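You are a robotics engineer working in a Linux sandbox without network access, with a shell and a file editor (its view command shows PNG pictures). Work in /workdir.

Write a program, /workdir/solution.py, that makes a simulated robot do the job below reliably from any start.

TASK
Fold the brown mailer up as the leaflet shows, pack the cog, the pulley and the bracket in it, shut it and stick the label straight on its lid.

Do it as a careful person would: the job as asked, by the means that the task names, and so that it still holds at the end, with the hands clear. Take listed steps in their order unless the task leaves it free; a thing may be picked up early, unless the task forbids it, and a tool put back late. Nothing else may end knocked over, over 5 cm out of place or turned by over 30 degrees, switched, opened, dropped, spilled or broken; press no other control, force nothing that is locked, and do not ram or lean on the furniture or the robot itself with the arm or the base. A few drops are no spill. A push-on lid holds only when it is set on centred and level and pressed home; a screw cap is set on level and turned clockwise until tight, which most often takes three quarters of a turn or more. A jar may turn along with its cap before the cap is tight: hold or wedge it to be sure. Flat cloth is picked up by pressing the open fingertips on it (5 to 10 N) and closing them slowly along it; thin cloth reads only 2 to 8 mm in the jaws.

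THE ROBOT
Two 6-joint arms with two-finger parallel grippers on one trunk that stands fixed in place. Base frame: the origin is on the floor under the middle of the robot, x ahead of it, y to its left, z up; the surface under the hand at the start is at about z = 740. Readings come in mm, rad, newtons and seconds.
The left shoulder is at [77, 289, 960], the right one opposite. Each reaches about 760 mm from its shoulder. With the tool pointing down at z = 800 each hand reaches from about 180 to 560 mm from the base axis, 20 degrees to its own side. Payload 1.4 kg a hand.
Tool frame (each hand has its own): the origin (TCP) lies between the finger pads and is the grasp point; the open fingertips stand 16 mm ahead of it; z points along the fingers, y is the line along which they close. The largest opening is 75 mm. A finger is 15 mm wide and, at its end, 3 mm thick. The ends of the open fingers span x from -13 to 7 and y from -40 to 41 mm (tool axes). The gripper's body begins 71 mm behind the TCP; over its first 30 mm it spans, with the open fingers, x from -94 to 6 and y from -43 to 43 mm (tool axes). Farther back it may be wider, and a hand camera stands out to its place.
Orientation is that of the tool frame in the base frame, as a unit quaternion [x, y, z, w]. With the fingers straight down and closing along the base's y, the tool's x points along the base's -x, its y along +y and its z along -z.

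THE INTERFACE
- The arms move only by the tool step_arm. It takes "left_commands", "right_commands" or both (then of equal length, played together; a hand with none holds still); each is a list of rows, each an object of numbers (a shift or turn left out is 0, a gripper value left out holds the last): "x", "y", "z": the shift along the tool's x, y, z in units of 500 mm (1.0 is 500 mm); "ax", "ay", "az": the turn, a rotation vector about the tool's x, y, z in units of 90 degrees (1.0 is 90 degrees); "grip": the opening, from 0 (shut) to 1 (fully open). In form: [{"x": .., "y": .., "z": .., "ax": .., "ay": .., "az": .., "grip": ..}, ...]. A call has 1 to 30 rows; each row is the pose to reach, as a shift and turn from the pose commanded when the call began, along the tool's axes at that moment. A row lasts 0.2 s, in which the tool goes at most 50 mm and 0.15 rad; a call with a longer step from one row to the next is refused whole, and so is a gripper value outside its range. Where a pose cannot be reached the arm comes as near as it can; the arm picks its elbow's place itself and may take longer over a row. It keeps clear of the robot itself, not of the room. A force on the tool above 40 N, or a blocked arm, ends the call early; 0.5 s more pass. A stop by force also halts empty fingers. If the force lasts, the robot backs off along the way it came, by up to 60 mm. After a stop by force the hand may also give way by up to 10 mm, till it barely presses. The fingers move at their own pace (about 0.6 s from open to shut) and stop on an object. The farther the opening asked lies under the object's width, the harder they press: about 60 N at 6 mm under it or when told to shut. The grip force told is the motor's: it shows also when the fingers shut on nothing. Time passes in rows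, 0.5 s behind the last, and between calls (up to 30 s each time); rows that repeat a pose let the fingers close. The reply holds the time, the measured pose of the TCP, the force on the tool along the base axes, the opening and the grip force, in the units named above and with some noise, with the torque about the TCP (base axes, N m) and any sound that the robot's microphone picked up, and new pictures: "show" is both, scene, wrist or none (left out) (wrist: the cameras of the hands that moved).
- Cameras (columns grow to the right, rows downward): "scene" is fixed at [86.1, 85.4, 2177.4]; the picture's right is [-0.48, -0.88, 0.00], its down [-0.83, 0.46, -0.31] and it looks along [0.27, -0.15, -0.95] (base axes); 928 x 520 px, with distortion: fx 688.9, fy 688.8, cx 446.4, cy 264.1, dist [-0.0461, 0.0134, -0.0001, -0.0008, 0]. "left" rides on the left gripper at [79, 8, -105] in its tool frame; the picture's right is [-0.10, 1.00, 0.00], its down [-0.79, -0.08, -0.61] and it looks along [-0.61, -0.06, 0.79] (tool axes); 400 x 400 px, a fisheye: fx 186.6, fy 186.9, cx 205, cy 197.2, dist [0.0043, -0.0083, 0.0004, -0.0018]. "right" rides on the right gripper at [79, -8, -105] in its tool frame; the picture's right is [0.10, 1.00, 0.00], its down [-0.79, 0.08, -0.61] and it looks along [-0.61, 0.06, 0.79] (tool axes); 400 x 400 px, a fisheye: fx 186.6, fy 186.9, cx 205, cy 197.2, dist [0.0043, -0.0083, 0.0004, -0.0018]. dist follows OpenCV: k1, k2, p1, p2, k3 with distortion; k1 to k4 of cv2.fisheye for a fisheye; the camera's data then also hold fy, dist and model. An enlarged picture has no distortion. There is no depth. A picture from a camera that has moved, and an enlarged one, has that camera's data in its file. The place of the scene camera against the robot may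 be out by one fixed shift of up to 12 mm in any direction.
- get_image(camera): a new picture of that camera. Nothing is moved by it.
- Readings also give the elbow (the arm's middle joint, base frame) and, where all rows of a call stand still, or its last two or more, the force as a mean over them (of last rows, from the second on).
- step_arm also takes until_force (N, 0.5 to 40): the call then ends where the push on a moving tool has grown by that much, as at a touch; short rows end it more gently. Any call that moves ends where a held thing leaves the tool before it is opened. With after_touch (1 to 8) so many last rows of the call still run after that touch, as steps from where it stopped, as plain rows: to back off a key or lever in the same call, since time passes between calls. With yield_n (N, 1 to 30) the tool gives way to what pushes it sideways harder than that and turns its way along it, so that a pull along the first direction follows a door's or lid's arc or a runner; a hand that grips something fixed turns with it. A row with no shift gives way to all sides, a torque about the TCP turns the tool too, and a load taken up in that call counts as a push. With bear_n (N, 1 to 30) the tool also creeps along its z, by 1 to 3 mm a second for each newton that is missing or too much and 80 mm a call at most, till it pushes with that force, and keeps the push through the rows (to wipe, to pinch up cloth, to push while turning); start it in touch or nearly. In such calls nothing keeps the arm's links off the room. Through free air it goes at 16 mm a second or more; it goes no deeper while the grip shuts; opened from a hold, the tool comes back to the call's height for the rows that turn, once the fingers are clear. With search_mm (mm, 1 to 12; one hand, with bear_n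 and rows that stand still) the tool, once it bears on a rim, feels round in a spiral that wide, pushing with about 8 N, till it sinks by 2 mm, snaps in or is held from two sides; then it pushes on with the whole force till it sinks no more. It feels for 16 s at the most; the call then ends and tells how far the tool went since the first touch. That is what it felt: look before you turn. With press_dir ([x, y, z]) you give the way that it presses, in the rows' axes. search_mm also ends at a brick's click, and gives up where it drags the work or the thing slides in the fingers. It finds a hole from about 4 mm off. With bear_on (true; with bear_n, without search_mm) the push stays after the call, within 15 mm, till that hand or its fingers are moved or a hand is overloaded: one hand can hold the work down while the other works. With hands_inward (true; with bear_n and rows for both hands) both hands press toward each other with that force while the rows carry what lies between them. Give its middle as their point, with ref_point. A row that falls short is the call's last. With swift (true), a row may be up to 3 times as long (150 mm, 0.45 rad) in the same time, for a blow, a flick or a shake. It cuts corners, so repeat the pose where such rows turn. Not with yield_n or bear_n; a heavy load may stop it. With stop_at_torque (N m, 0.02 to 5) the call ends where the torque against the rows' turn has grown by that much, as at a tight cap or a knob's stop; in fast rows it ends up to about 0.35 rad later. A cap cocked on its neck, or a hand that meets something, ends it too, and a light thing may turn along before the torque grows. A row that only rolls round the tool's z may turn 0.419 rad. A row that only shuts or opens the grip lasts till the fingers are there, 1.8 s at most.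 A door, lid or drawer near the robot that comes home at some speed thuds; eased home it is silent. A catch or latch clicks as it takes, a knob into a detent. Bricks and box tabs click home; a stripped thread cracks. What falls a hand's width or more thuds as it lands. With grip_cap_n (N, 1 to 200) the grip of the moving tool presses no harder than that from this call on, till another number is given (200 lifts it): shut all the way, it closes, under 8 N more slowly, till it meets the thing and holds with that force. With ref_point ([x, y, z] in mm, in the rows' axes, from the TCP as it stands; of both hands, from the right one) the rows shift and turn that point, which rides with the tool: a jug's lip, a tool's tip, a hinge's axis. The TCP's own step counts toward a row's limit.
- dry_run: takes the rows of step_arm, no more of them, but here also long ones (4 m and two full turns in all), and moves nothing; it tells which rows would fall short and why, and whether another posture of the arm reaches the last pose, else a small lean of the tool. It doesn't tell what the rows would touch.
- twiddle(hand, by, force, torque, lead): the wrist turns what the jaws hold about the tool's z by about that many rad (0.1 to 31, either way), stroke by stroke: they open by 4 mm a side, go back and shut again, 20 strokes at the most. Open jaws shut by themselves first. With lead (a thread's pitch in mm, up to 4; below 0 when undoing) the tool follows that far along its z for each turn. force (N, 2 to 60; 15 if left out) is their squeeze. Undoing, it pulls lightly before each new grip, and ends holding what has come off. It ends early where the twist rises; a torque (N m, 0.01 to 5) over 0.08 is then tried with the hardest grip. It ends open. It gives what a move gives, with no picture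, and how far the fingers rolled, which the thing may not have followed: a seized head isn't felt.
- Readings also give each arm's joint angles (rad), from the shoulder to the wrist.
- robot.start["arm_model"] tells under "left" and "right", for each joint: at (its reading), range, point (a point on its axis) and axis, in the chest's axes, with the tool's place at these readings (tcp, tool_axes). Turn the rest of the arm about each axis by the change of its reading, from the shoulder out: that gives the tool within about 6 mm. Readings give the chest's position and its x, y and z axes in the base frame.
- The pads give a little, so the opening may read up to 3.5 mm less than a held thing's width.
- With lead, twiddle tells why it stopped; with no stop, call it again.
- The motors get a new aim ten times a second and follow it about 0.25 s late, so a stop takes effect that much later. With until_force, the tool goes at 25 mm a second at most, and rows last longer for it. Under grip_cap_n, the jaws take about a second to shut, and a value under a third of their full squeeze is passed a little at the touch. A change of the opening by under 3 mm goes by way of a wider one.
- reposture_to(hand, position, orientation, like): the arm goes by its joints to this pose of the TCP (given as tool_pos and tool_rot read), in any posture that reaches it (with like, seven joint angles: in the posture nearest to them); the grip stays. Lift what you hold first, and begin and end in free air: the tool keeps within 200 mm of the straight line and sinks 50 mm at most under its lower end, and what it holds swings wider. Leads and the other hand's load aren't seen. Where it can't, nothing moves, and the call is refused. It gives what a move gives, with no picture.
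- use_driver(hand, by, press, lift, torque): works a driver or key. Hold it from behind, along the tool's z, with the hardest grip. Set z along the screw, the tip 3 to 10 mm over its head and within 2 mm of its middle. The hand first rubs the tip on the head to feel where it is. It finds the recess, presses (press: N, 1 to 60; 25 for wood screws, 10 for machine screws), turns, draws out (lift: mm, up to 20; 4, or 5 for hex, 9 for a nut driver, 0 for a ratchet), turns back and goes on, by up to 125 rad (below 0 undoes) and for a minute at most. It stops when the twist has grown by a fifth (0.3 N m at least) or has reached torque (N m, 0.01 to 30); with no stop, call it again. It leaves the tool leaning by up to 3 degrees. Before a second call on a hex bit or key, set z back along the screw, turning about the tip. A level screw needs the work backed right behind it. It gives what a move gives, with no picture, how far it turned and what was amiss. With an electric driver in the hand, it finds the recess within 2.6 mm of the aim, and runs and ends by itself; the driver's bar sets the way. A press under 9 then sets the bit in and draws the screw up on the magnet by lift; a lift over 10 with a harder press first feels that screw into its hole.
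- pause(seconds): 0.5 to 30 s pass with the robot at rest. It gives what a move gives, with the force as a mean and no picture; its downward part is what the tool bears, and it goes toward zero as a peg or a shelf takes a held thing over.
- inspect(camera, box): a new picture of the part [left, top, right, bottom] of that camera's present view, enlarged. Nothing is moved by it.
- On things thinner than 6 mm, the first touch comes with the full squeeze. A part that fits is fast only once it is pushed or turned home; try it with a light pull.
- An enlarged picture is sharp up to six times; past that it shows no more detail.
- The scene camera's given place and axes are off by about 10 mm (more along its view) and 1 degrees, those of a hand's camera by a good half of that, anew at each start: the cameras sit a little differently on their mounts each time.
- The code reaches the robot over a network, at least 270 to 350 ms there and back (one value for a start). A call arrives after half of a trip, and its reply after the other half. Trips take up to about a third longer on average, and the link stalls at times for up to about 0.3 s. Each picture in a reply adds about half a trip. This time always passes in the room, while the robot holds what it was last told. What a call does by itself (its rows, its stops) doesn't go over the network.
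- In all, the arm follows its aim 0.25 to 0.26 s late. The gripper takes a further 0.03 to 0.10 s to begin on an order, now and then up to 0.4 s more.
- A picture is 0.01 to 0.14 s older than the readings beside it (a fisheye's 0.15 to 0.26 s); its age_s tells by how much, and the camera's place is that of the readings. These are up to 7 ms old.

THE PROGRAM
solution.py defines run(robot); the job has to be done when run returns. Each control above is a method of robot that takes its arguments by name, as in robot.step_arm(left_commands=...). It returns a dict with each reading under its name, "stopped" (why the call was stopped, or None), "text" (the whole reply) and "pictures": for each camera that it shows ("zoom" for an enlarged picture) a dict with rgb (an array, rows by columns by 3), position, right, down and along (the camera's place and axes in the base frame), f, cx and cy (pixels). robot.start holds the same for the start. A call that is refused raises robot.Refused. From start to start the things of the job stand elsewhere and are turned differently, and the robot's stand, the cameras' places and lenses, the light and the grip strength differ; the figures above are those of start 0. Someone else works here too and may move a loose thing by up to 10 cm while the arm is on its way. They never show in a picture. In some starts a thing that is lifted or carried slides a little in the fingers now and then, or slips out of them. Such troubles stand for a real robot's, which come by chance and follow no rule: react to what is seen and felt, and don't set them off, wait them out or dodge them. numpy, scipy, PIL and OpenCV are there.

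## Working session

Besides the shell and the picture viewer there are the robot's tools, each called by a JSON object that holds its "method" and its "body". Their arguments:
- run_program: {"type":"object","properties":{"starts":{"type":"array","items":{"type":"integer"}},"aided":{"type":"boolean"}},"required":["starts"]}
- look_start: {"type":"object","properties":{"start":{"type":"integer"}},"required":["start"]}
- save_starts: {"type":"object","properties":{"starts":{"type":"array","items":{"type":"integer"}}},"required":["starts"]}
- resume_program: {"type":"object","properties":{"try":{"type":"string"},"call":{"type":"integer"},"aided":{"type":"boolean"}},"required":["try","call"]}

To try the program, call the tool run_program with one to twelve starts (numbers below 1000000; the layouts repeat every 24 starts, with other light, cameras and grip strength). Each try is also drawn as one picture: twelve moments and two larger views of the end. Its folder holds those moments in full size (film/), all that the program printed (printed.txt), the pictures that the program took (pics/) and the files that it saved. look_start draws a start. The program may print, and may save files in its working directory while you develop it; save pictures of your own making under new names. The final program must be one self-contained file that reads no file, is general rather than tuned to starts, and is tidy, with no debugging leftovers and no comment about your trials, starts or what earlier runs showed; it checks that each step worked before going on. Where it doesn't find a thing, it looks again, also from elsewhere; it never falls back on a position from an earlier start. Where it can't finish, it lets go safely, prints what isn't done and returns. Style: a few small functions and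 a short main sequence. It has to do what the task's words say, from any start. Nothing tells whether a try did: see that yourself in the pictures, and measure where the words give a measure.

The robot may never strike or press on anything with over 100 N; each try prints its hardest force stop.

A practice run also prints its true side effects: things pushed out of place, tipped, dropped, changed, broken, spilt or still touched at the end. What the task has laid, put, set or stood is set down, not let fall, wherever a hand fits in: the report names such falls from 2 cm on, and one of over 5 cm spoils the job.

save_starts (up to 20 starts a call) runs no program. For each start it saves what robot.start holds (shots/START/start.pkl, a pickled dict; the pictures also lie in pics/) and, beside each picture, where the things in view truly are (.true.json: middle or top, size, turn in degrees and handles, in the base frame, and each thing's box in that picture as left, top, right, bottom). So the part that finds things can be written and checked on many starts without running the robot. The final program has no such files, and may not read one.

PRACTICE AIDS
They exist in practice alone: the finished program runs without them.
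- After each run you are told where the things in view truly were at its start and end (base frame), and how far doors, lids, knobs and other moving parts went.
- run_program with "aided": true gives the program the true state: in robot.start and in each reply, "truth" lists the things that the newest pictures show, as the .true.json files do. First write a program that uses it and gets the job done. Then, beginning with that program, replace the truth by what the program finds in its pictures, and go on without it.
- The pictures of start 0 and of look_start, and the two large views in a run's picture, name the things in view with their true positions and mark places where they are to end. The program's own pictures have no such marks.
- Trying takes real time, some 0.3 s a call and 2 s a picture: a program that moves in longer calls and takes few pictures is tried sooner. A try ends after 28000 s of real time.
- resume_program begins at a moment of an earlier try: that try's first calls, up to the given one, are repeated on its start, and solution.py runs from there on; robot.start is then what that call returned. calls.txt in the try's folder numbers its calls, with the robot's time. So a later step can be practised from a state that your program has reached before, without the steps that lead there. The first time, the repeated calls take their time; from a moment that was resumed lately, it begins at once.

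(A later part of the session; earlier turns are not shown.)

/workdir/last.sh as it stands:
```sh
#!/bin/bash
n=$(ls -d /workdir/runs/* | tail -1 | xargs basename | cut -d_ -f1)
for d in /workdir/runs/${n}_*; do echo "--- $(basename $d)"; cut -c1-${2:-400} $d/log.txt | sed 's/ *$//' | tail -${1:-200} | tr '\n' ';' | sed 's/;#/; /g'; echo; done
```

{"method": "resume_program", "body": {"try": "091_start63", "call": 429, "aided": true}}

```text
start 63: the program ran to its end; ended at 915 s after 47 calls; force stops 0; side effects: none; picture: runs/093_start63/film.png
truly, at the start (base frame, mm): brown mailer middle [440.0, 84.0, 741.0], turned 75.0 degrees; cog middle [484.0, 491.0, 748.0], turned 59.0 degrees; brown mailer inside top [437.0, 85.0, 743.0], turned 75.0 degrees; pulley middle [593.0, 281.0, 748.0], turned 159.0 degrees; bracket middle [434.0, 369.0, 748.0], turned -175.0 degrees; label middle [543.0, -345.0, 815.0], turned -90.0 degrees; brown mailer right lid wing middle [306.0, 232.0, 741.0], turned to 0.0 degrees (shut 90.0, open 0.0); brown mailer right back ear middle [389.0, 215.0, 741.0], turned to 0.0 degrees (shut 90.0, open 0.0); brown mailer left back ear middle [329.0, -2.0, 741.0], turned to 0.0 degrees (shut 90.0, open 0.0); brown mailer left lid wing middle [249.0, 26.0, 741.0], turned to 0.0 degrees (shut 90.0, open 0.0); brown mailer left wall top middle [397.0, -75.0, 741.0], turned to -0.0 degrees (shut 90.0, open 0.0); brown mailer lid middle [277.0, 129.0, 741.0], turned to -0.0 degrees (shut 90.0, open 0.0); brown mailer right wall top middle [484.0, 243.0, 741.0], turned to -0.0 degrees (shut 90.0, open 0.0); brown mailer left inner wall middle [387.0, -110.0, 741.0], turned to -0.0 degrees (shut 90.0, open 0.0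); brown mailer right inner wall middle [494.0, 278.0, 741.0], turned to -0.0 degrees (shut 90.0, open 0.0); brown mailer left outer wall middle [406.0, -39.0, 741.0], turned to -0.0 degrees (shut 90.0, open 0.0)
truly, at the end (base frame, mm): brown mailer middle [418.0, 60.0, 741.0], turned -91.0 degrees; cog middle [424.0, 5.0, 751.0], turned 15.0 degrees; brown mailer inside top [422.0, 60.0, 743.0], turned -91.0 degrees; pulley middle [436.0, 56.0, 751.0], turned 158.0 degrees; bracket middle [417.0, 113.0, 751.0], turned 96.0 degrees; label middle [543.0, -345.0, 815.0], turned -90.0 degrees; brown mailer left lid wing middle [448.0, 142.0, 860.0], turned to 90.2 degrees (shut 90.0, open 0.0); brown mailer right lid wing middle [447.0, -23.0, 860.0], turned to 88.8 degrees (shut 90.0, open 0.0); brown mailer right wall top middle [418.0, -30.0, 810.0], turned to 77.5 degrees (shut 90.0, open 0.0); brown mailer right front ear middle [386.0, -30.0, 776.0], turned to 89.4 degrees (shut 90.0, open 0.0); brown mailer left wall top middle [419.0, 150.0, 810.0], turned to 89.2 degrees (shut 90.0, open 0.0); brown mailer right outer wall middle [418.0, -33.0, 776.0], turned to 89.7 degrees (shut 90.0, open 0.0); brown mailer right inner wall middle [418.0, -26.0, 778.0], turned to 101.7 degrees (shut 90.0, open 0.0); brown mailer right back ear middle [447.0, -30.0, 774.0], turned to 89.5 degrees (shut 90.0, open 0.0); brown mailer left back ear middle [449.0, 150.0, 774.0], turned to 89.4 degrees (shut 90.0, open 0.0); brown mailer left outer wall middle [419.0, 154.0, 776.0], turned to 89.6 degrees (shut 90.0, open 0.0)
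truly, parts that move: brown mailer right lid wing turns from 90 (shut) to 0 (open) degrees: 0 at the start, -1.3 to 165.1 on the way, 88.8 at the end; brown mailer right back ear turns from 90 (shut) to 0 (open) degrees: 0 at the start, -16 to 145.7 on the way, 89.5 at the end; brown mailer left back ear turns from 90 (shut) to 0 (open) degrees: 0 at the start, -5.7 to 149.2 on the way, 89.4 at the end; brown mailer left lid wing turns from 90 (shut) to 0 (open) degrees: 0 at the start, -1.8 to 165.9 on the way, 90.2 at the end; brown mailer left wall top turns from 90 (shut) to 0 (open) degrees: -0 at the start, -0 to 94.6 on the way, 89.2 at the end; brown mailer lid turns from 90 (shut) to 0 (open) degrees: -0 at the start, -3.4 to 9.4 on the way, -0.6 at the end; brown mailer right wall top turns from 90 (shut) to 0 (open) degrees: -0 at the start, -0 to 81.1 on the way, 77.5 at the end; brown mailer left inner wall turns from 90 (shut) to 0 (open) degrees: -0 at the start, -0.1 to 119.8 on the way, 89.4 at the end
```

```bash
cd /workdir; ./last.sh | sed -E 's/ !?(RI|RT|LI|LT)[=+-]-?[0-9]+//g'
```

```text
--- 093_start63
#432 fold_flaps  ; 437 fold_flaps X=417 front=87 yaw=-91; 440  . tuck 40 18 180 | 40 16 178 | F 2 -1 6 | 2.0 lid=1 tuck=80; 442  . tuck 40 2 151 | 43 6 145 | F 0 -0 5 | 18.3 lid=9 tuck=107; 444  . tuck 40 4 140 | 44 9 134 | F 0 -1 4 | 25.9 tuck=119; 446 fold_tuck back=85 lid=2; 449  . wing 104 42 114 | 111 51 113 | F 1 0 0 | 58.2 RW=58; 451  . wing 59 46 114 | 63 48 111 | F 3 -4 0 | 58.4 RW=120; 453  . wing 44 53 114 | 51 55 112 | F 3 -2 0 | 11.3 RW=165 X=419 Y=63; 456 fold_wing* RW=89 back=87 lid=-0 ERR (3.9 0.2 -0.3); 463 fold_flaps Y=61 tuck=58 ERR (-0.6 -3.5 0); 466  . wing 104 42 114 | 111 52 115 | F 1 -1 1 | 57.4 LW=46 Z=3 front=88 tilt=2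; 468  . wing 59 46 114 | 64 46 111 | F 2 -3 -0 | 57.5 LW=122; 470  . wing 44 53 114 | 51 54 111 | F 3 -1 -1 | 10.8 LW=166 Z=1 front=85 tilt=0; 473 fold_wing* LW=90 back=89 ERR (-5.7 0.4 0.9); 476 fold_flaps tuck=54 ; 476 == fold_flaps;
```

```bash
cd /workdir; ls; wc -l dev/*.py; cat solution.py; cat sub.py
```

```text
build.py
chk.py
dev
dev_c10a
dev_c6
dev_c8a
dev_c9a
dry.sh
e_front.py
feas.py
fl.sh
last.sh
lay.py
lg.sh
lk.py
mont.sh
ov.py
pics
runs
shots
sm.sh
solution.py
start0
sub.py
t1.py
t10.py
t11.py
t12.py
t13.py
t14.py
t15.py
t16.py
t17.py
t18.py
t19.py
t2.py
t20.py
t21.py
t22.py
t23.py
t24.py
t25.py
t26.py
t27.py
t28.py
t29.py
t3.py
t30.py
t31.py
t32.py
t33.py
t34.py
t35.py
t36.py
t37.py
t38.py
t39.py
t4.py
t40.py
t41.py
t42.py
t43.py
t44.py
t45.py
t46.py
t47.py
t48.py
t5.py
t50.py
t51.py
t52.py
t53.py
t54.py
t55.py
t56.py
t57.py
t58.py
t59.py
t6.py
t60.py
t7.py
t8.py
t9.py
tile.py
v
   265 dev/arm.py
   100 dev/box.py
   118 dev/calib.py
   188 dev/cam.py
    61 dev/dbg.py
    48 dev/design.py
    38 dev/dry.py
   114 dev/exp.py
   172 dev/fold.py
   148 dev/kin.py
    76 dev/lab.py
   142 dev/label.py
   110 dev/main.py
   205 dev/parts.py
    53 dev/shape.py
   132 dev/shut.py
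   315 dev/steps.py
   169 dev/steps_old1.py
    81 dev/table.py
  2535 total
import sys; sys.path.insert(0,'/workdir/dev')
from lab import *
run=resume('091_start63','pack',last='fold_flaps',peek=('fold_flaps',))
def sub(f,a,b):
    f='/workdir/dev/'+f+'.py';s=open(f).read();assert s.count(a)==1,(f,a,s.count(a));open(f,'w').write(s.replace(a,b))
def between(f,a,b,new):
    f='/workdir/dev/'+f+'.py';s=open(f).read();i=s.index(a);j=s.index(b,i+1) if b else len(s);open(f,'w').write(s[:i]+new+s[j:])
```

```bash
cd /workdir; cat dev/shut.py; cat dev/main.py
```

```text
from steps import *

# ---------------------------------------------------------------- shutting the lid
HINGE = vec(0, 54.5, 69.4)
LID = TUCK_FOLD - LID_FOLD


def swung(lid, tuck=0.0):
    """How the upright lid, or its tuck flap, moves as their creases bend."""
    return shift(0, np.interp(lid, (0, 15), (0, -4)), 0) @ about(HINGE, EX, lid) @ about(HINGE + LID * EZ, EX, tuck)


def steady(box, hand):
    """Bear on the top of a side wall from outside, clear of the lid's way."""
    pose = about(vec(88, 5, 71), EY, 45) @ posture((88, 5, 71), -90, 10, 0, (6, 4.5, 0))
    box.move(hand, Step(shift(70, -30, 50) @ pose, 9), shift(20, 0, 5) @ pose)
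    box.move(hand, shift(0, 0, 3) @ pose, Step(), Step(), Step(pose, None, -9 * EZ), speed=40)
    stayed = box.has_stayed()
    if not stayed:
        box.release(hand)
    return stayed


def fold_tuck(box, hand):
    first, spot = max(0, box.folds['tuck'] - 10), HINGE + (42, 1.4, LID + 42)
    def at(a, opening=None, push=0.0):
        lid = np.interp(a, (30, 88, 100), (-2, -6, 2))
        pose = swung(lid, a) @ about(spot, EX, min(0, 76 - a - lid)) @ pointing(spot, 180, 22, 0, (6, -(opening or 2) / 2, 0))
        return Step(pose, opening, push * unit((HINGE - 8 * EY - apply(swung(lid, a), spot)) * (0, 1, 1)))
    start, away = at(first).pose, shift(100, -40, 0) @ at(0).pose @ frame(turn(EX, 15))
    box.move(hand, Step(away, 50), shift(55, 0, 10) @ start, start, *SHUT)
    box.expect(check=0)
    box.move(hand, *(at(a, None, np.interp(a, (40, 82), (0, 5))) for a in sweep(first, 82)), speed=80)
    box.peek('tuck', hand, (0, 50, 150))
    for a0, a1 in ((85, 105), (105, 116)):
        box.move(hand, *(at(a, np.interp(a, (85, 122), (4, 30)), 5) for a in sweep(a0, a1)), speed=60)
        box.peek('tuck', hand, (0, 50, 150))
    box.move(hand, *(at(a, 40) for a in sweep(110, 70, 20)), shift(70, 0, 5) @ at(70, 40).pose, away)
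    box.expect(check=1)
    return box.is_bent('tuck', 62, 40, ABOVE, hand)


def fold_wing(box, hand):
    def at(x, y, opening):
        return Step(pointing(HINGE + (WING_FOLD + x, 2 + y, 45), np.interp(x, (-20, 60), (180, 155)), 25, 0, (0, opening / 2, 0)), opening)
    c = (-hand.side * 70, 50, 120)  #D
    box.move(hand, Step(shift(0, 0, 70) @ at(90, 25, 58).pose, 58), at(85, 25, 58), at(42, 25, 58))
    box.expect(check=0)
    box.move(hand, *(at(*arc(FREE, 46, a, EX, -EY)[:2], 58) for a in sweep(-20, 70)), speed=80)
    box.peek('wing', hand, c)
    box.move(hand, *(at(*arc(FREE, 46, a, EX, -EY)[:2], 58) for a in sweep(70, 120)), speed=80)
    box.peek('wing', hand, c)
    box.move(hand, at(-35, -22, 30), at(-38, -9, 11), Step(), Step(), speed=60)
    box.peek('wing', hand, c)
    box.move(hand, at(-30, -35, 45), at(0, -45, 58), at(30, -35, 58), shift(0, 0, 60) @ at(90, -35, 58).pose)
    box.expect(check=1, **{hand.name + '_wing': 92})
    return box.is_bent(hand.name + ' wing', 90, 72, hand)


def astride(lid, depth, opening, tilt, push=0.0, pull=0.0, slack=0.0):
    """The rear finger on the lid, this deep below its end, and the other before the tuck flap. The hand pushes toward the
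    hinge and pulls round it."""
    rear = apply(swung(lid), HINGE + (15 if tilt > 20 or lid < 70 else 25, 1.4 + slack, LID - depth))
    pose = about(rear, EX, tilt) @ posture(rear, 0, 30, 0, (6, -opening / 2, 0))
    return Step(pose, opening, swung(lid)[:3, :3] @ (0, 0.3 * push - pull, -push))


def tuck_in(box, hand):
    """Squeeze the tuck flap under the lid and swing both down. Tells whether the flap went in behind the front wall."""
    a = max(0, box.folds['lid'] - 5)
    start = astride(a, -42, 54, min(a, 40), slack=20)
    box.move(hand, Step(shift(100, -40, 10) @ start.pose, 54), shift(0, 0, 15) @ start.pose)
    box.expect(check=0)
    box.move(hand, start, *(astride(a, depth, opening, min(a, 40), push, 0, slack) for depth, opening, push, slack
                            in ((-15, 54, 2.5, 18), (5, 54, 3.5, 14), (22, 50, 4, 8), (28, 44, 3, 0))), speed=50)
    box.peek('squeezed', hand, (0, 0, 100), tuck=110)
    swing = [way for way in ((20, 30, 41, 12, 2, 1.5), (45, 32, 39, 28, 1, 2.5), (66, 34, 38, 40, 0, 3), (76, 34, 38, 28, 0, 3.3)) if way[0] > a]
    box.move(hand, *(astride(*way) for way in swing), speed=50)
    box.peek('in', hand, (0, 0, 100), lid=76)
    note('tucked', (hand.pose - hand.goal)[:3, 3], hand.opening, box.S.changes() if hasattr(box, 'S') else '')  #D
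    if hand.pose[2, 3] < hand.goal[2, 3] + 14:
        return True
    box.move(hand, astride(45, 30, 50, 28), astride(-15, 25, 50, 0), astride(0, 20, OPEN, 0, slack=6), astride(0, -60, OPEN, 0, slack=6), speed=80)
    return False


def press_lid(box, hand):
    """Lift the front finger over the front wall, press the lid home and draw the wall up to it."""
    box.move(hand, astride(78, 32, 40, 4, 0, 3.3), astride(80, 20, 50, 4, 0, 3), speed=50)
    box.peek('over', hand, (0, 0, 100))
    box.move(hand, astride(88, 20, 50, 20, 0, 3), astride(88, 20, 16, 20, 0, 3), Step(), Step(), speed=40)
    box.peek('drawn', hand, (0, 0, 100))
    box.move(hand, astride(88, 20, 50, 20, 0, 3), astride(90, 20, 50, 20, 0, 5), speed=40)
    box.peek('pressed', hand, (0, 0, 100))
    box.move(hand, astride(88, 20, 50, 20), shift(0, 0, 50) @ astride(88, 20, 50, 20).pose, speed=40)


def beside(box, hand):
    box.rig.jump(hand, box.pose @ for_hand(hand, posture((220, -20, 150), -90, 15)))


def fold_flaps(box):
    left, right = box.rig.hands
    for hand in box.rig.hands:
        beside(box, hand)
    box.look()
    for hand, helper in ((right, left), (left, right)):
        hold_front(box, helper, box.table.upright, 85, 7)
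        box.look()
        if hand is right:
            repeat('the tuck flap does not fold', fold_tuck, box, hand)
        repeat(f'the {hand.name} wing does not fold', fold_wing, box, hand)
        leave_front(box, helper)
    box.look()


def shut_lid(box):
    left, right = box.rig.hands
    box.folds['lid'] = 0.0
    for _ in attempts('the lid does not stay shut'):
        repeat('the box does not stay put', steady, box, right)
        tucked = box.folds['lid'] > 68 or tuck_in(box, left)
        if tucked:
            press_lid(box, left)
        box.move(left, posture((200, 0, 220), -45, 20))
        box.release(right, 30)
        box.move(right, Step(posture((170, -60, 90), -30, 20), OPEN))
        box.look(right, lid=90 if tucked else 10, tuck=90 if tucked else 60)
        if box.folds['back'] + box.folds['lid'] > 174:
            break
    for hand in box.rig.hands:
        rise(box.rig, hand)
from label import *

# ---------------------------------------------------------------- the job
def find_blank(rig):
    view, middle = rig.scene_view(), table_pose(470, 0)
    chart = Chart(view, middle, 500, 5)
    blank, mean = chart.match(chart.of(card_map(view, middle)), faces_of({}), middle, range(0, 360, 3))
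    require(mean > 0.6, 'the flat mailer is not to be seen')
    return blank


def measure(box, count):
    for _ in attempts('the flat mailer cannot be measured'):
        try:
            box.pose = calibrate(box.rig, find_blank(box.rig), count)
            note('G', box.pose)  #D
            return
        except Failed as trouble:
            note(trouble)  #D
            print(f'Looking again: {trouble}.')


def survey(box):
    rig = box.rig
    for hand in rig.hands:
        park(rig, hand)
    measure(box, 6)
    box.table = Table(rig.scene_view(), box.pose, find_parts(rig, PARTS).values(), find_label(rig))
    note('table', box.table.front, box.table.left, box.table.flat[:2, 3], box.table.upright[:2, 3])  #D


def lay_out(box):
    make_ready(box.rig, list(PARTS), box.table)
    bring_blank(box, box.table.flat)
    for hand in box.rig.hands:
        rise(box.rig, hand)
    measure(box, len(VIEWPOINTS))
    make_ready(box.rig, list(PARTS), box.table)


def crease_walls(box):
    for hand in box.rig.hands:
        beside(box, hand)
    box.folds = dict.fromkeys(box.folds, 0.0)
    box.look()
    start_walls(box)
    carry(box, box.rig.left, box.table.upright)
    box.look()


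def raise_walls(box):
    repeat('the front wall does not stay up', overbend_front, box)
    repeat('the back wall does not stay up', overbend_back, box)
    leave_handle(box, box.rig.left)
    box.move(box.rig.left, posture((200, -20, 130), -90, 20))
    box.look()


def right_side(box):
    make_side(box, box.rig.right, box.rig.left)
    box.look(front=86, back=88)


def left_side(box):
    make_side(box, box.rig.left, box.rig.right)
    box.look(front=88, back=88)
    seat_side(box, box.rig.right)
    for hand in box.rig.hands:
        rise(box.rig, hand)


def let_go(rig):
    """Set down what the hands hold, open them and take them out of the way."""
    for hand in rig.hands:
        try:
            rig.move(hand, Step(push=FREE), speed=60)
            if hand.opening > hand.grip + 4:
                rig.move(hand, shift(0, 0, min(0, TABLE + 8 - hand.goal[2, 3])) @ hand.goal, speed=40, loose=False, until_force=6)
            rig.move(hand, Step(grip=min(OPEN, hand.opening + 20)), Step(), Step())
            rig.move(hand, hand.goal @ shift(0, 0, -70), speed=60)
            rise(rig, hand)
        except (Failed, rig.robot.Refused) as trouble:
            print(f'The {hand.name} hand stays where it is: {trouble}.')


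JOB = (
    (survey, 'finding the things'),
    (lay_out, 'laying the flat mailer ready'),
    (crease_walls, 'creasing the front and back walls'),
    (raise_walls, 'standing them up'),
    (right_side, 'rolling and locking the right wall'),
    (left_side, 'rolling and locking the left wall'),
    (pack, 'packing the cog, the bracket and the pulley'),
    (fold_flaps, 'folding the flaps of the lid'),
    (shut_lid, 'shutting the lid'),
    (stick_label, 'sticking the label on'),
)


def run(robot):
    box = Mailer(Rig(robot))
    for i, (step, _) in enumerate(JOB):
        try:
            step(box)
        except (Failed, robot.Refused) as trouble:
            let_go(box.rig)
            print(f'Stopped because {trouble}. Not done: {"; ".join(what for _, what in JOB[i:])}.')
            return
    print('The mailer is folded, packed, shut and labelled.')
PHASES = [step for step, _ in JOB]  #D
```

```bash
cd /workdir; cat dev/steps.py
```

```text
from table import *

FLOOR_HOLD = pointing((33, 0, 3), 178, 62, 0, (6, 0, 0))
REAR_HOLD = pointing((44, 28, 3), 190, 62, 0, (6, 0, 0))
FLAP_HOLD = posture((-143, 0, 3), -82, 12, -43, (6, 0, 0))
HOLD = 19.0
SIDE_PANELS = ('outer', 'top', 'inner', 'front ear', 'back ear')


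def handle(y, pitch, slope=50):
    """The pose that pinches the raised end of the side flap."""
    return about(vec(168, 0, 1.4), EY, 90 - slope) @ posture((168, y, 48), -90, pitch)


def regrip(box, hand, pose):
    box.move(hand, Step(grip=12), pose, *SHUT)
    require(hand.holds_card(), 'the side flap slipped from the fingers')


def scoop_flap(box, hand, helper):
    """Raise the end of a flat side flap by pressing a finger against its edge, and shut the fingers round it."""
    def edge(angle, radius, push=FREE):
        opening = np.interp(angle, (20, 80), (50, 20))
        return Step(posture(arc((166, 0, 0), radius, angle, EX), -90, 0, -6, (0, -opening / 2, 0)), opening, push)
    box.move(hand, edge(15, 82))
    box.move(hand, edge(0, 77), edge(0, 77, -2 * EZ), edge(0, 69.5, -2 * EZ), speed=40)
    box.move_both({hand: [Step(push=(-9, 0, -2))], helper: [Step(push=(-5, 0, -16))]}, speed=40)
    box.move(hand, *(edge(a, 69.5, -arc(FREE, 9 * min(1, (75 - a) / 40), max(0, a - 10), EX)) for a in sweep(5, 55)), speed=60)
    box.move_both({hand: [edge(68, 62, -2 * EX), edge(76, 52, -2 * EX), Step(handle(0, 0, 76), 12, FREE), *SHUT],
                   helper: [Step(push=-15 * EZ)]}, speed=60)


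def lift_flap(box, hand, helper):
    """While the helper holds a side flap down, take its end and start both its creases, so that it stays up as a handle."""
    box.expect(check=0)
    for _ in attempts(f'the {hand.name} flap does not come up'):
        box.move_both({hand: [Step(posture((220, 0, 90), -90), 50)], helper: [Step(shift(120, 0, 90) @ FLAP_HOLD, 0)]})
        box.press(helper, FLAP_HOLD, 0, 14)
        if box.has_stayed():
            scoop_flap(box, hand, helper)
            if hand.holds_card():
                break
        box.release(helper)
        box.look()
    box.move(hand, *(Step(shift(-2, 0, 4) @ handle(0, 0, a), None, (-4, 0, 8)) for a in (76, 86)), speed=60)
    box.move(hand, Step(push=FREE), *(handle(0, 0, a) for a in sweep(85, 50)))
    box.expect(**{hand.name + '_top': 20, hand.name + '_inner': 25})


def tipped(angle):
    """The floor tipped up about its back crease (above 0) or its front crease (below 0)."""
    return about(vec(0, np.copysign(HALF_DEPTH, angle), CARD / 2), -EX, angle)


def tip_over(box, hand, grasp, first, last):
    box.move(hand, *(tipped(a) @ grasp for a in sweep(first, last)), speed=80)


def carry(box, hand, target):
    """Slide the blank to a new place by its pinched flap."""
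    grasp = inverse(box.pose) @ hand.goal
    box.rig.move(hand, *(blend(box.pose, target, t) @ grasp for t in np.linspace(0, 1, 5)), speed=80)
    box.pose = target


def take_handle(box, hand, grasp):
    for _ in attempts(f'the {hand.name} flap cannot be pinched'):
        box.move(hand, Step(handle(0, 0, 55) @ shift(0, 0, -70), 40), handle(0, 0, 45) @ shift(0, 0, -30))
        box.move(hand, handle(0, 0, 45), Step(grip=15), grasp, *SHUT, speed=80)
        if hand.holds_card():
            return
        leave_handle(box, hand)
        box.look(**{hand.name + '_inner': 32})


def leave_handle(box, hand):
    box.move(hand, Step(grip=25), handle(0, 0, 48), handle(0, 0, 55) @ shift(0, 0, -70))


def start_walls(box):
    left, right = box.rig.hands
    lift_flap(box, right, left)
    leave_handle(box, right)
    box.release(left, 60)
    box.look(right_top=12, right_inner=32)
    lift_flap(box, left, right)
    grasp = handle(5, -20)
    regrip(box, left, grasp)
    box.release(right, 30)
    box.press(right, posture((30, -85, 3), 0, 25, 5, (6, 0, 0)), 0, HOLD)
    tip_over(box, left, grasp, 0, -58)
    tip_over(box, left, grasp, -58, -30)
    box.release(right, 100)
    tip_over(box, left, grasp, -30, 0)
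    box.look(front=26)
    box.press(right, posture((55, 111, 3), 0, 35, 0, (6, 0, 0)), 0, HOLD, 60)
    regrip(box, left, handle(-20, 38))
    for grasp, first, top, rest, then in ((handle(-20, 38), 0, 60, 30, handle(-20, 80)), (handle(-20, 80), 30, 88, 46, handle(0, 20))):
        tip_over(box, left, grasp, first, top)
        tip_over(box, left, grasp, top, rest)
        regrip(box, left, tipped(rest) @ then)
    box.release(right, 20)
    box.move(right, posture((220, 113, 60), 0, 35, 0), shift(190, 0, 150) @ FLOOR_HOLD)
    tip_over(box, left, handle(0, 20), 46, -4)
    box.expect(check=1)
    box.look(back=36, front=26, left_top=12, left_inner=36)
    require(left.holds_card(), 'the side flap slipped from the fingers')


def against_handle(box, steps, **options):
    """The right hand pushes along the box's depth, and the left one, on the flap, takes the counter force."""
    left, right = box.rig.hands
    grasp, counter = handle(0, 0), []
    for step in steps:
        (x, y, z), (_, along, down) = apply(step.pose, step.part), step.push
        height = max(0, z + down * (HALF_DEPTH - y * np.sign(along)) / max(abs(along), 0.1))
        counter.append(Step(grasp, None, (0, -along * min(1, 0.4 + height / 40), 0), apply(inverse(grasp), (-x, y, height))))
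    box.move_both({right: steps, left: counter}, **options)


def overbend_back(box):
    left, right = box.rig.hands
    def behind(a, push=0.0):
        x, *lean = (np.interp(a, (58, 100, 125, 160), v)
                    for v in ((42, 50, 60, 60), (170, 187, 194, 192), (10, 40, 44, 43), (100, 82, 71, 58)))
        radius = np.interp(a, (62, 100, 125, 133), (186, 165, 88, 56))
        tip = arc(arc((x, HALF_DEPTH, 1.4), radius, a, EY), 3, a - 90, EY)
        return Step(pointing(tip, *lean, (6, 0, 0)), 0, arc(FREE, push / radius, a + 90, EY), FREE)
    start = behind(53).pose
    box.move(right, shift(130, -130, 60) @ start, shift(115, 0, 0) @ start)
    box.expect(check=0)
    tip_over(box, left, handle(0, 0), 0, -30)
    box.peek('tilted')
    box.move(right, start, behind(60))
    tip_over(box, left, handle(0, 0), -30, 0)
    box.peek('flat')
    for a0, a1 in ((62, 100), (100, 125), (125, 133), (133, 146), (146, 152)):
        against_handle(box, [behind(a, np.interp(a, (50, 85, 133, 146, 152), (0, 220, 220, 550, 750))) for a in sweep(a0, a1)], speed=100)
        box.peek(a1, right, (0, 60, 0), (6, 0, 0), back=a1)
    against_handle(box, [behind(a, np.interp(a, (85, 150), (0, 150))) for a in sweep(150, 72, 6)])
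    box.expect(check=1, back=87)
    box.move(right, shift(100, 0, 20) @ behind(72).pose, shift(190, 0, 150) @ FLOOR_HOLD)
    return box.is_bent('back', 82, 62, ABOVE, right)


def overbend_front(box):
    left, right = box.rig.hands
    def hook(a, push=0.0):
        tip = arc(arc((55, -HALF_DEPTH, 0), WALL, a, -EY), -13, max(a, 70), -EY)
        return Step(posture(tip, 0, 25, 20, (0, 22, 0)), 44, arc(FREE, push, a + 90 + max(0, 45 - a), -EY))
    box.press(right, REAR_HOLD, 0, HOLD, 60)
    leave_handle(box, left)
    box.look()
    box.move(left, Step(shift(0, -20, 60) @ hook(25).pose, 44), shift(0, -10, 0) @ hook(25).pose)
    box.expect(check=0)
    box.move(left, *(hook(a, np.interp(a, (25, 58, 140), (0, 4, 6.5))) for a in sweep(25, 140)), speed=60)
    box.peek('hook', left, part=(0, 22, 0), front=140)
    for a, f in ((148, 11), (153, 14)):
        box.move(left, hook(a, f), speed=60)
        box.peek('hook', left, part=(0, 22, 0))
    box.move(left, *(hook(a, np.interp(a, (80, 140), (0, 5))) for a in sweep(140, 76)), shift(0, -3, 60) @ hook(76).pose)
    box.expect(check=1, front=84)
    box.folds.update({'left front ear': -15, 'right front ear': -15})
    bent = box.is_bent('front', 81, 58, ABOVE, left)
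    take_handle(box, left, handle(0, 0))
    box.release(right, 100)
    return bent


def fold_ear(box, hand, side):
    name = hand.name + (' back ear' if side > 0 else ' front ear')
    leans = ((168, 165), (33, 40), (-34, -32)) if side > 0 else ((155, 180), (42, 48), (-25, -22))
    def at(a, push=0.0):
        tip = arc((EAR_FOLD, side * 55.5, 23), 38, a - 7, EX, -side * EY)
        return Step(pointing(tip, *(np.interp(a, (0, 135), v) for v in leans)), 0,
                    arc(-EZ * push * np.interp(a, (70, 130), (0, 0.8)), push, a + 90, EX, -side * EY))
    start = shift(0, min(0, side * 6), 0) @ at(-28).pose
    box.move(hand, Step(shift(45, 0, 66) @ start @ frame(turn(EZ, 15)), 0), shift(22, 0, 12) @ start, start)
    box.expect(check=0)
    last = 158 if side > 0 else 140
    for a0, a1 in ((-5, 110), (110, last)):
        box.move(hand, *(at(a, np.interp(a, (0, 20, 60, 140), (0, 1.5, 1.8, 3.3))) for a in sweep(a0, a1)), speed=50)
        box.peek(a1, hand, (-hand.side * 40, side * 50, 0), **{name: a1})
    box.move(hand, *(at(a, np.interp(a, (80, 140), (0, 2.5))) for a in sweep(last, 55, 20)))
    box.expect(check=1, **{name: 77})
    box.move(hand, shift(40, 0, 60) @ at(55).pose @ frame(turn(EZ, 12)))
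    return box.is_bent(name, 79 if side > 0 else 91, 50, ABOVE, hand)


def raise_side(box, hand):
    def carried(a):
        return shift(*arc((HALF_LENGTH - 168, 0, 0), 74.8, a, EX)) @ handle(-10, 25, np.interp(a, (0, 88), (50, 102)))
    n, c = hand.name, (-hand.side * 90, 0, 0)  #D
    box.expect(check=0)
    take_handle(box, hand, carried(0))
    box.move(hand, *map(carried, sweep(0, 88)), speed=80)
    box.peek('raised', hand, c, **{n + '_outer': 80})
    box.move(hand, *map(carried, sweep(88, 50)), Step(grip=30), shift(0, 0, 40) @ carried(50))
    box.look(**{hand.name + '_outer': 40})


def straddle(x, z, opening, tilt, push=FREE, lean=27, y=-12):
    return Step(about(vec(x, y, z), EX, lean) @ posture((x, y, z), -90, 0, -tilt, (6, opening / 2, 0)), opening, vec(*push))


def palm(opening, force):
    """The hand astride the rolled wall, pressing its top with the palm."""
    x = min(90, 98 - opening / 2)
    return Step(straddle(x, 10, 0, 0, FREE, 42, 19).pose, opening, -force * EZ, (6, x - 90, -87))


def roll_side(box, hand):
    def over(a):
        tip = arc(arc((HALF_LENGTH, 0, 0), 74.8, a, EX), 45, a + np.interp(a, (48, 90), (36, 62)), EX)
        return straddle(*tip[::2], 60, min(40, a + 6))
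    n, c = hand.name, (-hand.side * 80, 0, 0)  #D
    box.move(hand, straddle(210, 150, 60, 20), straddle(200, 80, 60, 30))
    box.move(hand, *map(over, sweep(26, 90)), straddle(48, 76, 52, 25, (0, 0, -2), 30, -5),
             straddle(50, 52, 46, 10, (0, 0, -1.5), 38, 10), speed=60)
    box.peek('over', hand, c, (6, 22, 0), **{n + '_outer': 90, n + '_back_ear': 90, n + '_front_ear': 90})
    box.move(hand, straddle(52, 30, 46, 0, (0, 0, -2), 40, 18), palm(46, 1), palm(46, 6), speed=40)
    box.folds.update({f'{hand.name} {part}': a for part, a in zip(SIDE_PANELS, (90, 35, 110, 90, 90))})
    box.peek('astride', hand, c, (6, 0, 0))


def front_hold(height, angle=90):
    return about(vec(0, -HALF_DEPTH, CARD / 2), EX, 90 - angle) @ posture((55, -HALF_DEPTH, height), 0, 33, 0, (6, 0, 0))


def hold_front(box, hand, station=None, angle=90, force=13):
    """Pinch the front wall upright, slide the box to a station if one is given, and bear down on it."""
    for _ in attempts('the front wall cannot be pinched'):
        box.move(hand, Step(shift(50, 0, 0) @ front_hold(130, 82), 44), front_hold(90, 82))
        box.move(hand, front_hold(42, 84), Step(front_hold(42, min(angle, 86)), 8), *SHUT, speed=80)
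        if hand.holds_card():
            break
        leave_front(box, hand)
        box.look()
    if station is not None:
        carry(box, hand, station)
    box.move(hand, Step(front_hold(42, angle), None, -force * EZ), speed=80)


def leave_front(box, hand):
    box.move(hand, Step(push=FREE), Step(grip=26), Step(), shift(25, 0, 0) @ front_hold(90, 84), speed=80)
    box.move(hand, shift(110, 0, 0) @ front_hold(150, 84))


def behind_lid(a, push=0.0):
    return Step(pointing(arc((52, HALF_DEPTH + 3, 1), 185, a, EY), 170, 25, 100, (6, 0, 0)), 0, -push * EY)


def hold_back(box, hand):
    box.move(hand, Step(shift(140, -130, 60) @ behind_lid(55).pose, 0), shift(110, 0, 0) @ behind_lid(55).pose, behind_lid(57))
    box.expect(check=0)
    box.move(hand, behind_lid(75, 0.2), behind_lid(92, 0.6), speed=60)
    box.peek('back', hand, (0, 70, 0), (6, 0, 0))


def leave_back(box, hand):
    box.move(hand, behind_lid(65), shift(110, 0, 20) @ behind_lid(65).pose, shift(140, -130, 60) @ behind_lid(55).pose)
    box.expect(check=1, back=83)


def press_home(box, hand):
    """Squeeze the rolled wall shut and press it down till its tab clicks into the floor."""
    c = (-hand.side * 80, 0, 0)  #D
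    clicks = box.rig.clicks
    box.move(hand, palm(hand.grip, 2), palm(10, 2), palm(12, 13), speed=40)
    box.peek('closed', hand, c, (6, 0, 0))
    for force, opening in ((20, 12), (24, 10), (27, 12), (27, 10)):
        if box.rig.clicks == clicks:
            box.move(hand, palm(6, force), Step(), Step(), palm(opening, force), Step(), Step(), speed=40)
            box.peek(force, hand, c, (6, 0, 0))
    box.move(hand, palm(14, 6), speed=80)
    return box.rig.clicks > clicks


def lock_side(box, hand, helper):
    """The tab only goes in while the front and back walls stand upright, so the helper holds them in turn."""
    for hold, leave, opening in 2 * ((hold_back, leave_back, 46), (hold_front, leave_front, 20)):
        box.move(hand, palm(opening, 6), speed=60)
        box.look()
        hold(box, helper)
        locked = press_home(box, hand)
        leave(box, helper)
        if locked:
            box.folds.update({f'{hand.name} {part}': 90.0 for part in SIDE_PANELS})
            return
    raise Failed(f'the {hand.name} wall does not lock')


def leave_side(box, hand):
    box.move(hand, palm(24, 0), straddle(75, 30, 30, 0, FREE, 38, 8), straddle(75, 100, 30, 0, FREE, 35, -20), speed=80)
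    box.move(hand, straddle(180, 160, 30, 0, FREE, 20, -60))


def seat_side(box, hand):
    """Bear once more on a locked wall, which goes fully down only when the box is square."""
    box.move(hand, straddle(180, 160, 30, 0, FREE, 20, -60), straddle(75, 100, 30, 0, FREE, 35, -20))
    box.move(hand, straddle(75, 30, 30, 0, FREE, 38, 8), palm(24, 0), palm(24, 20), Step(), Step(), speed=50)
    leave_side(box, hand)


def make_side(box, hand, helper):
    hold_front(box, helper, box.table.upright)
    box.folds['front'] = 90.0
    box.look()
    for side in (1, -1):
        repeat(f'a {hand.name} ear does not fold in', fold_ear, box, hand, side)
    raise_side(box, hand)
    roll_side(box, hand)
    leave_front(box, helper)
    lock_side(box, hand, helper)
    leave_side(box, hand)
```

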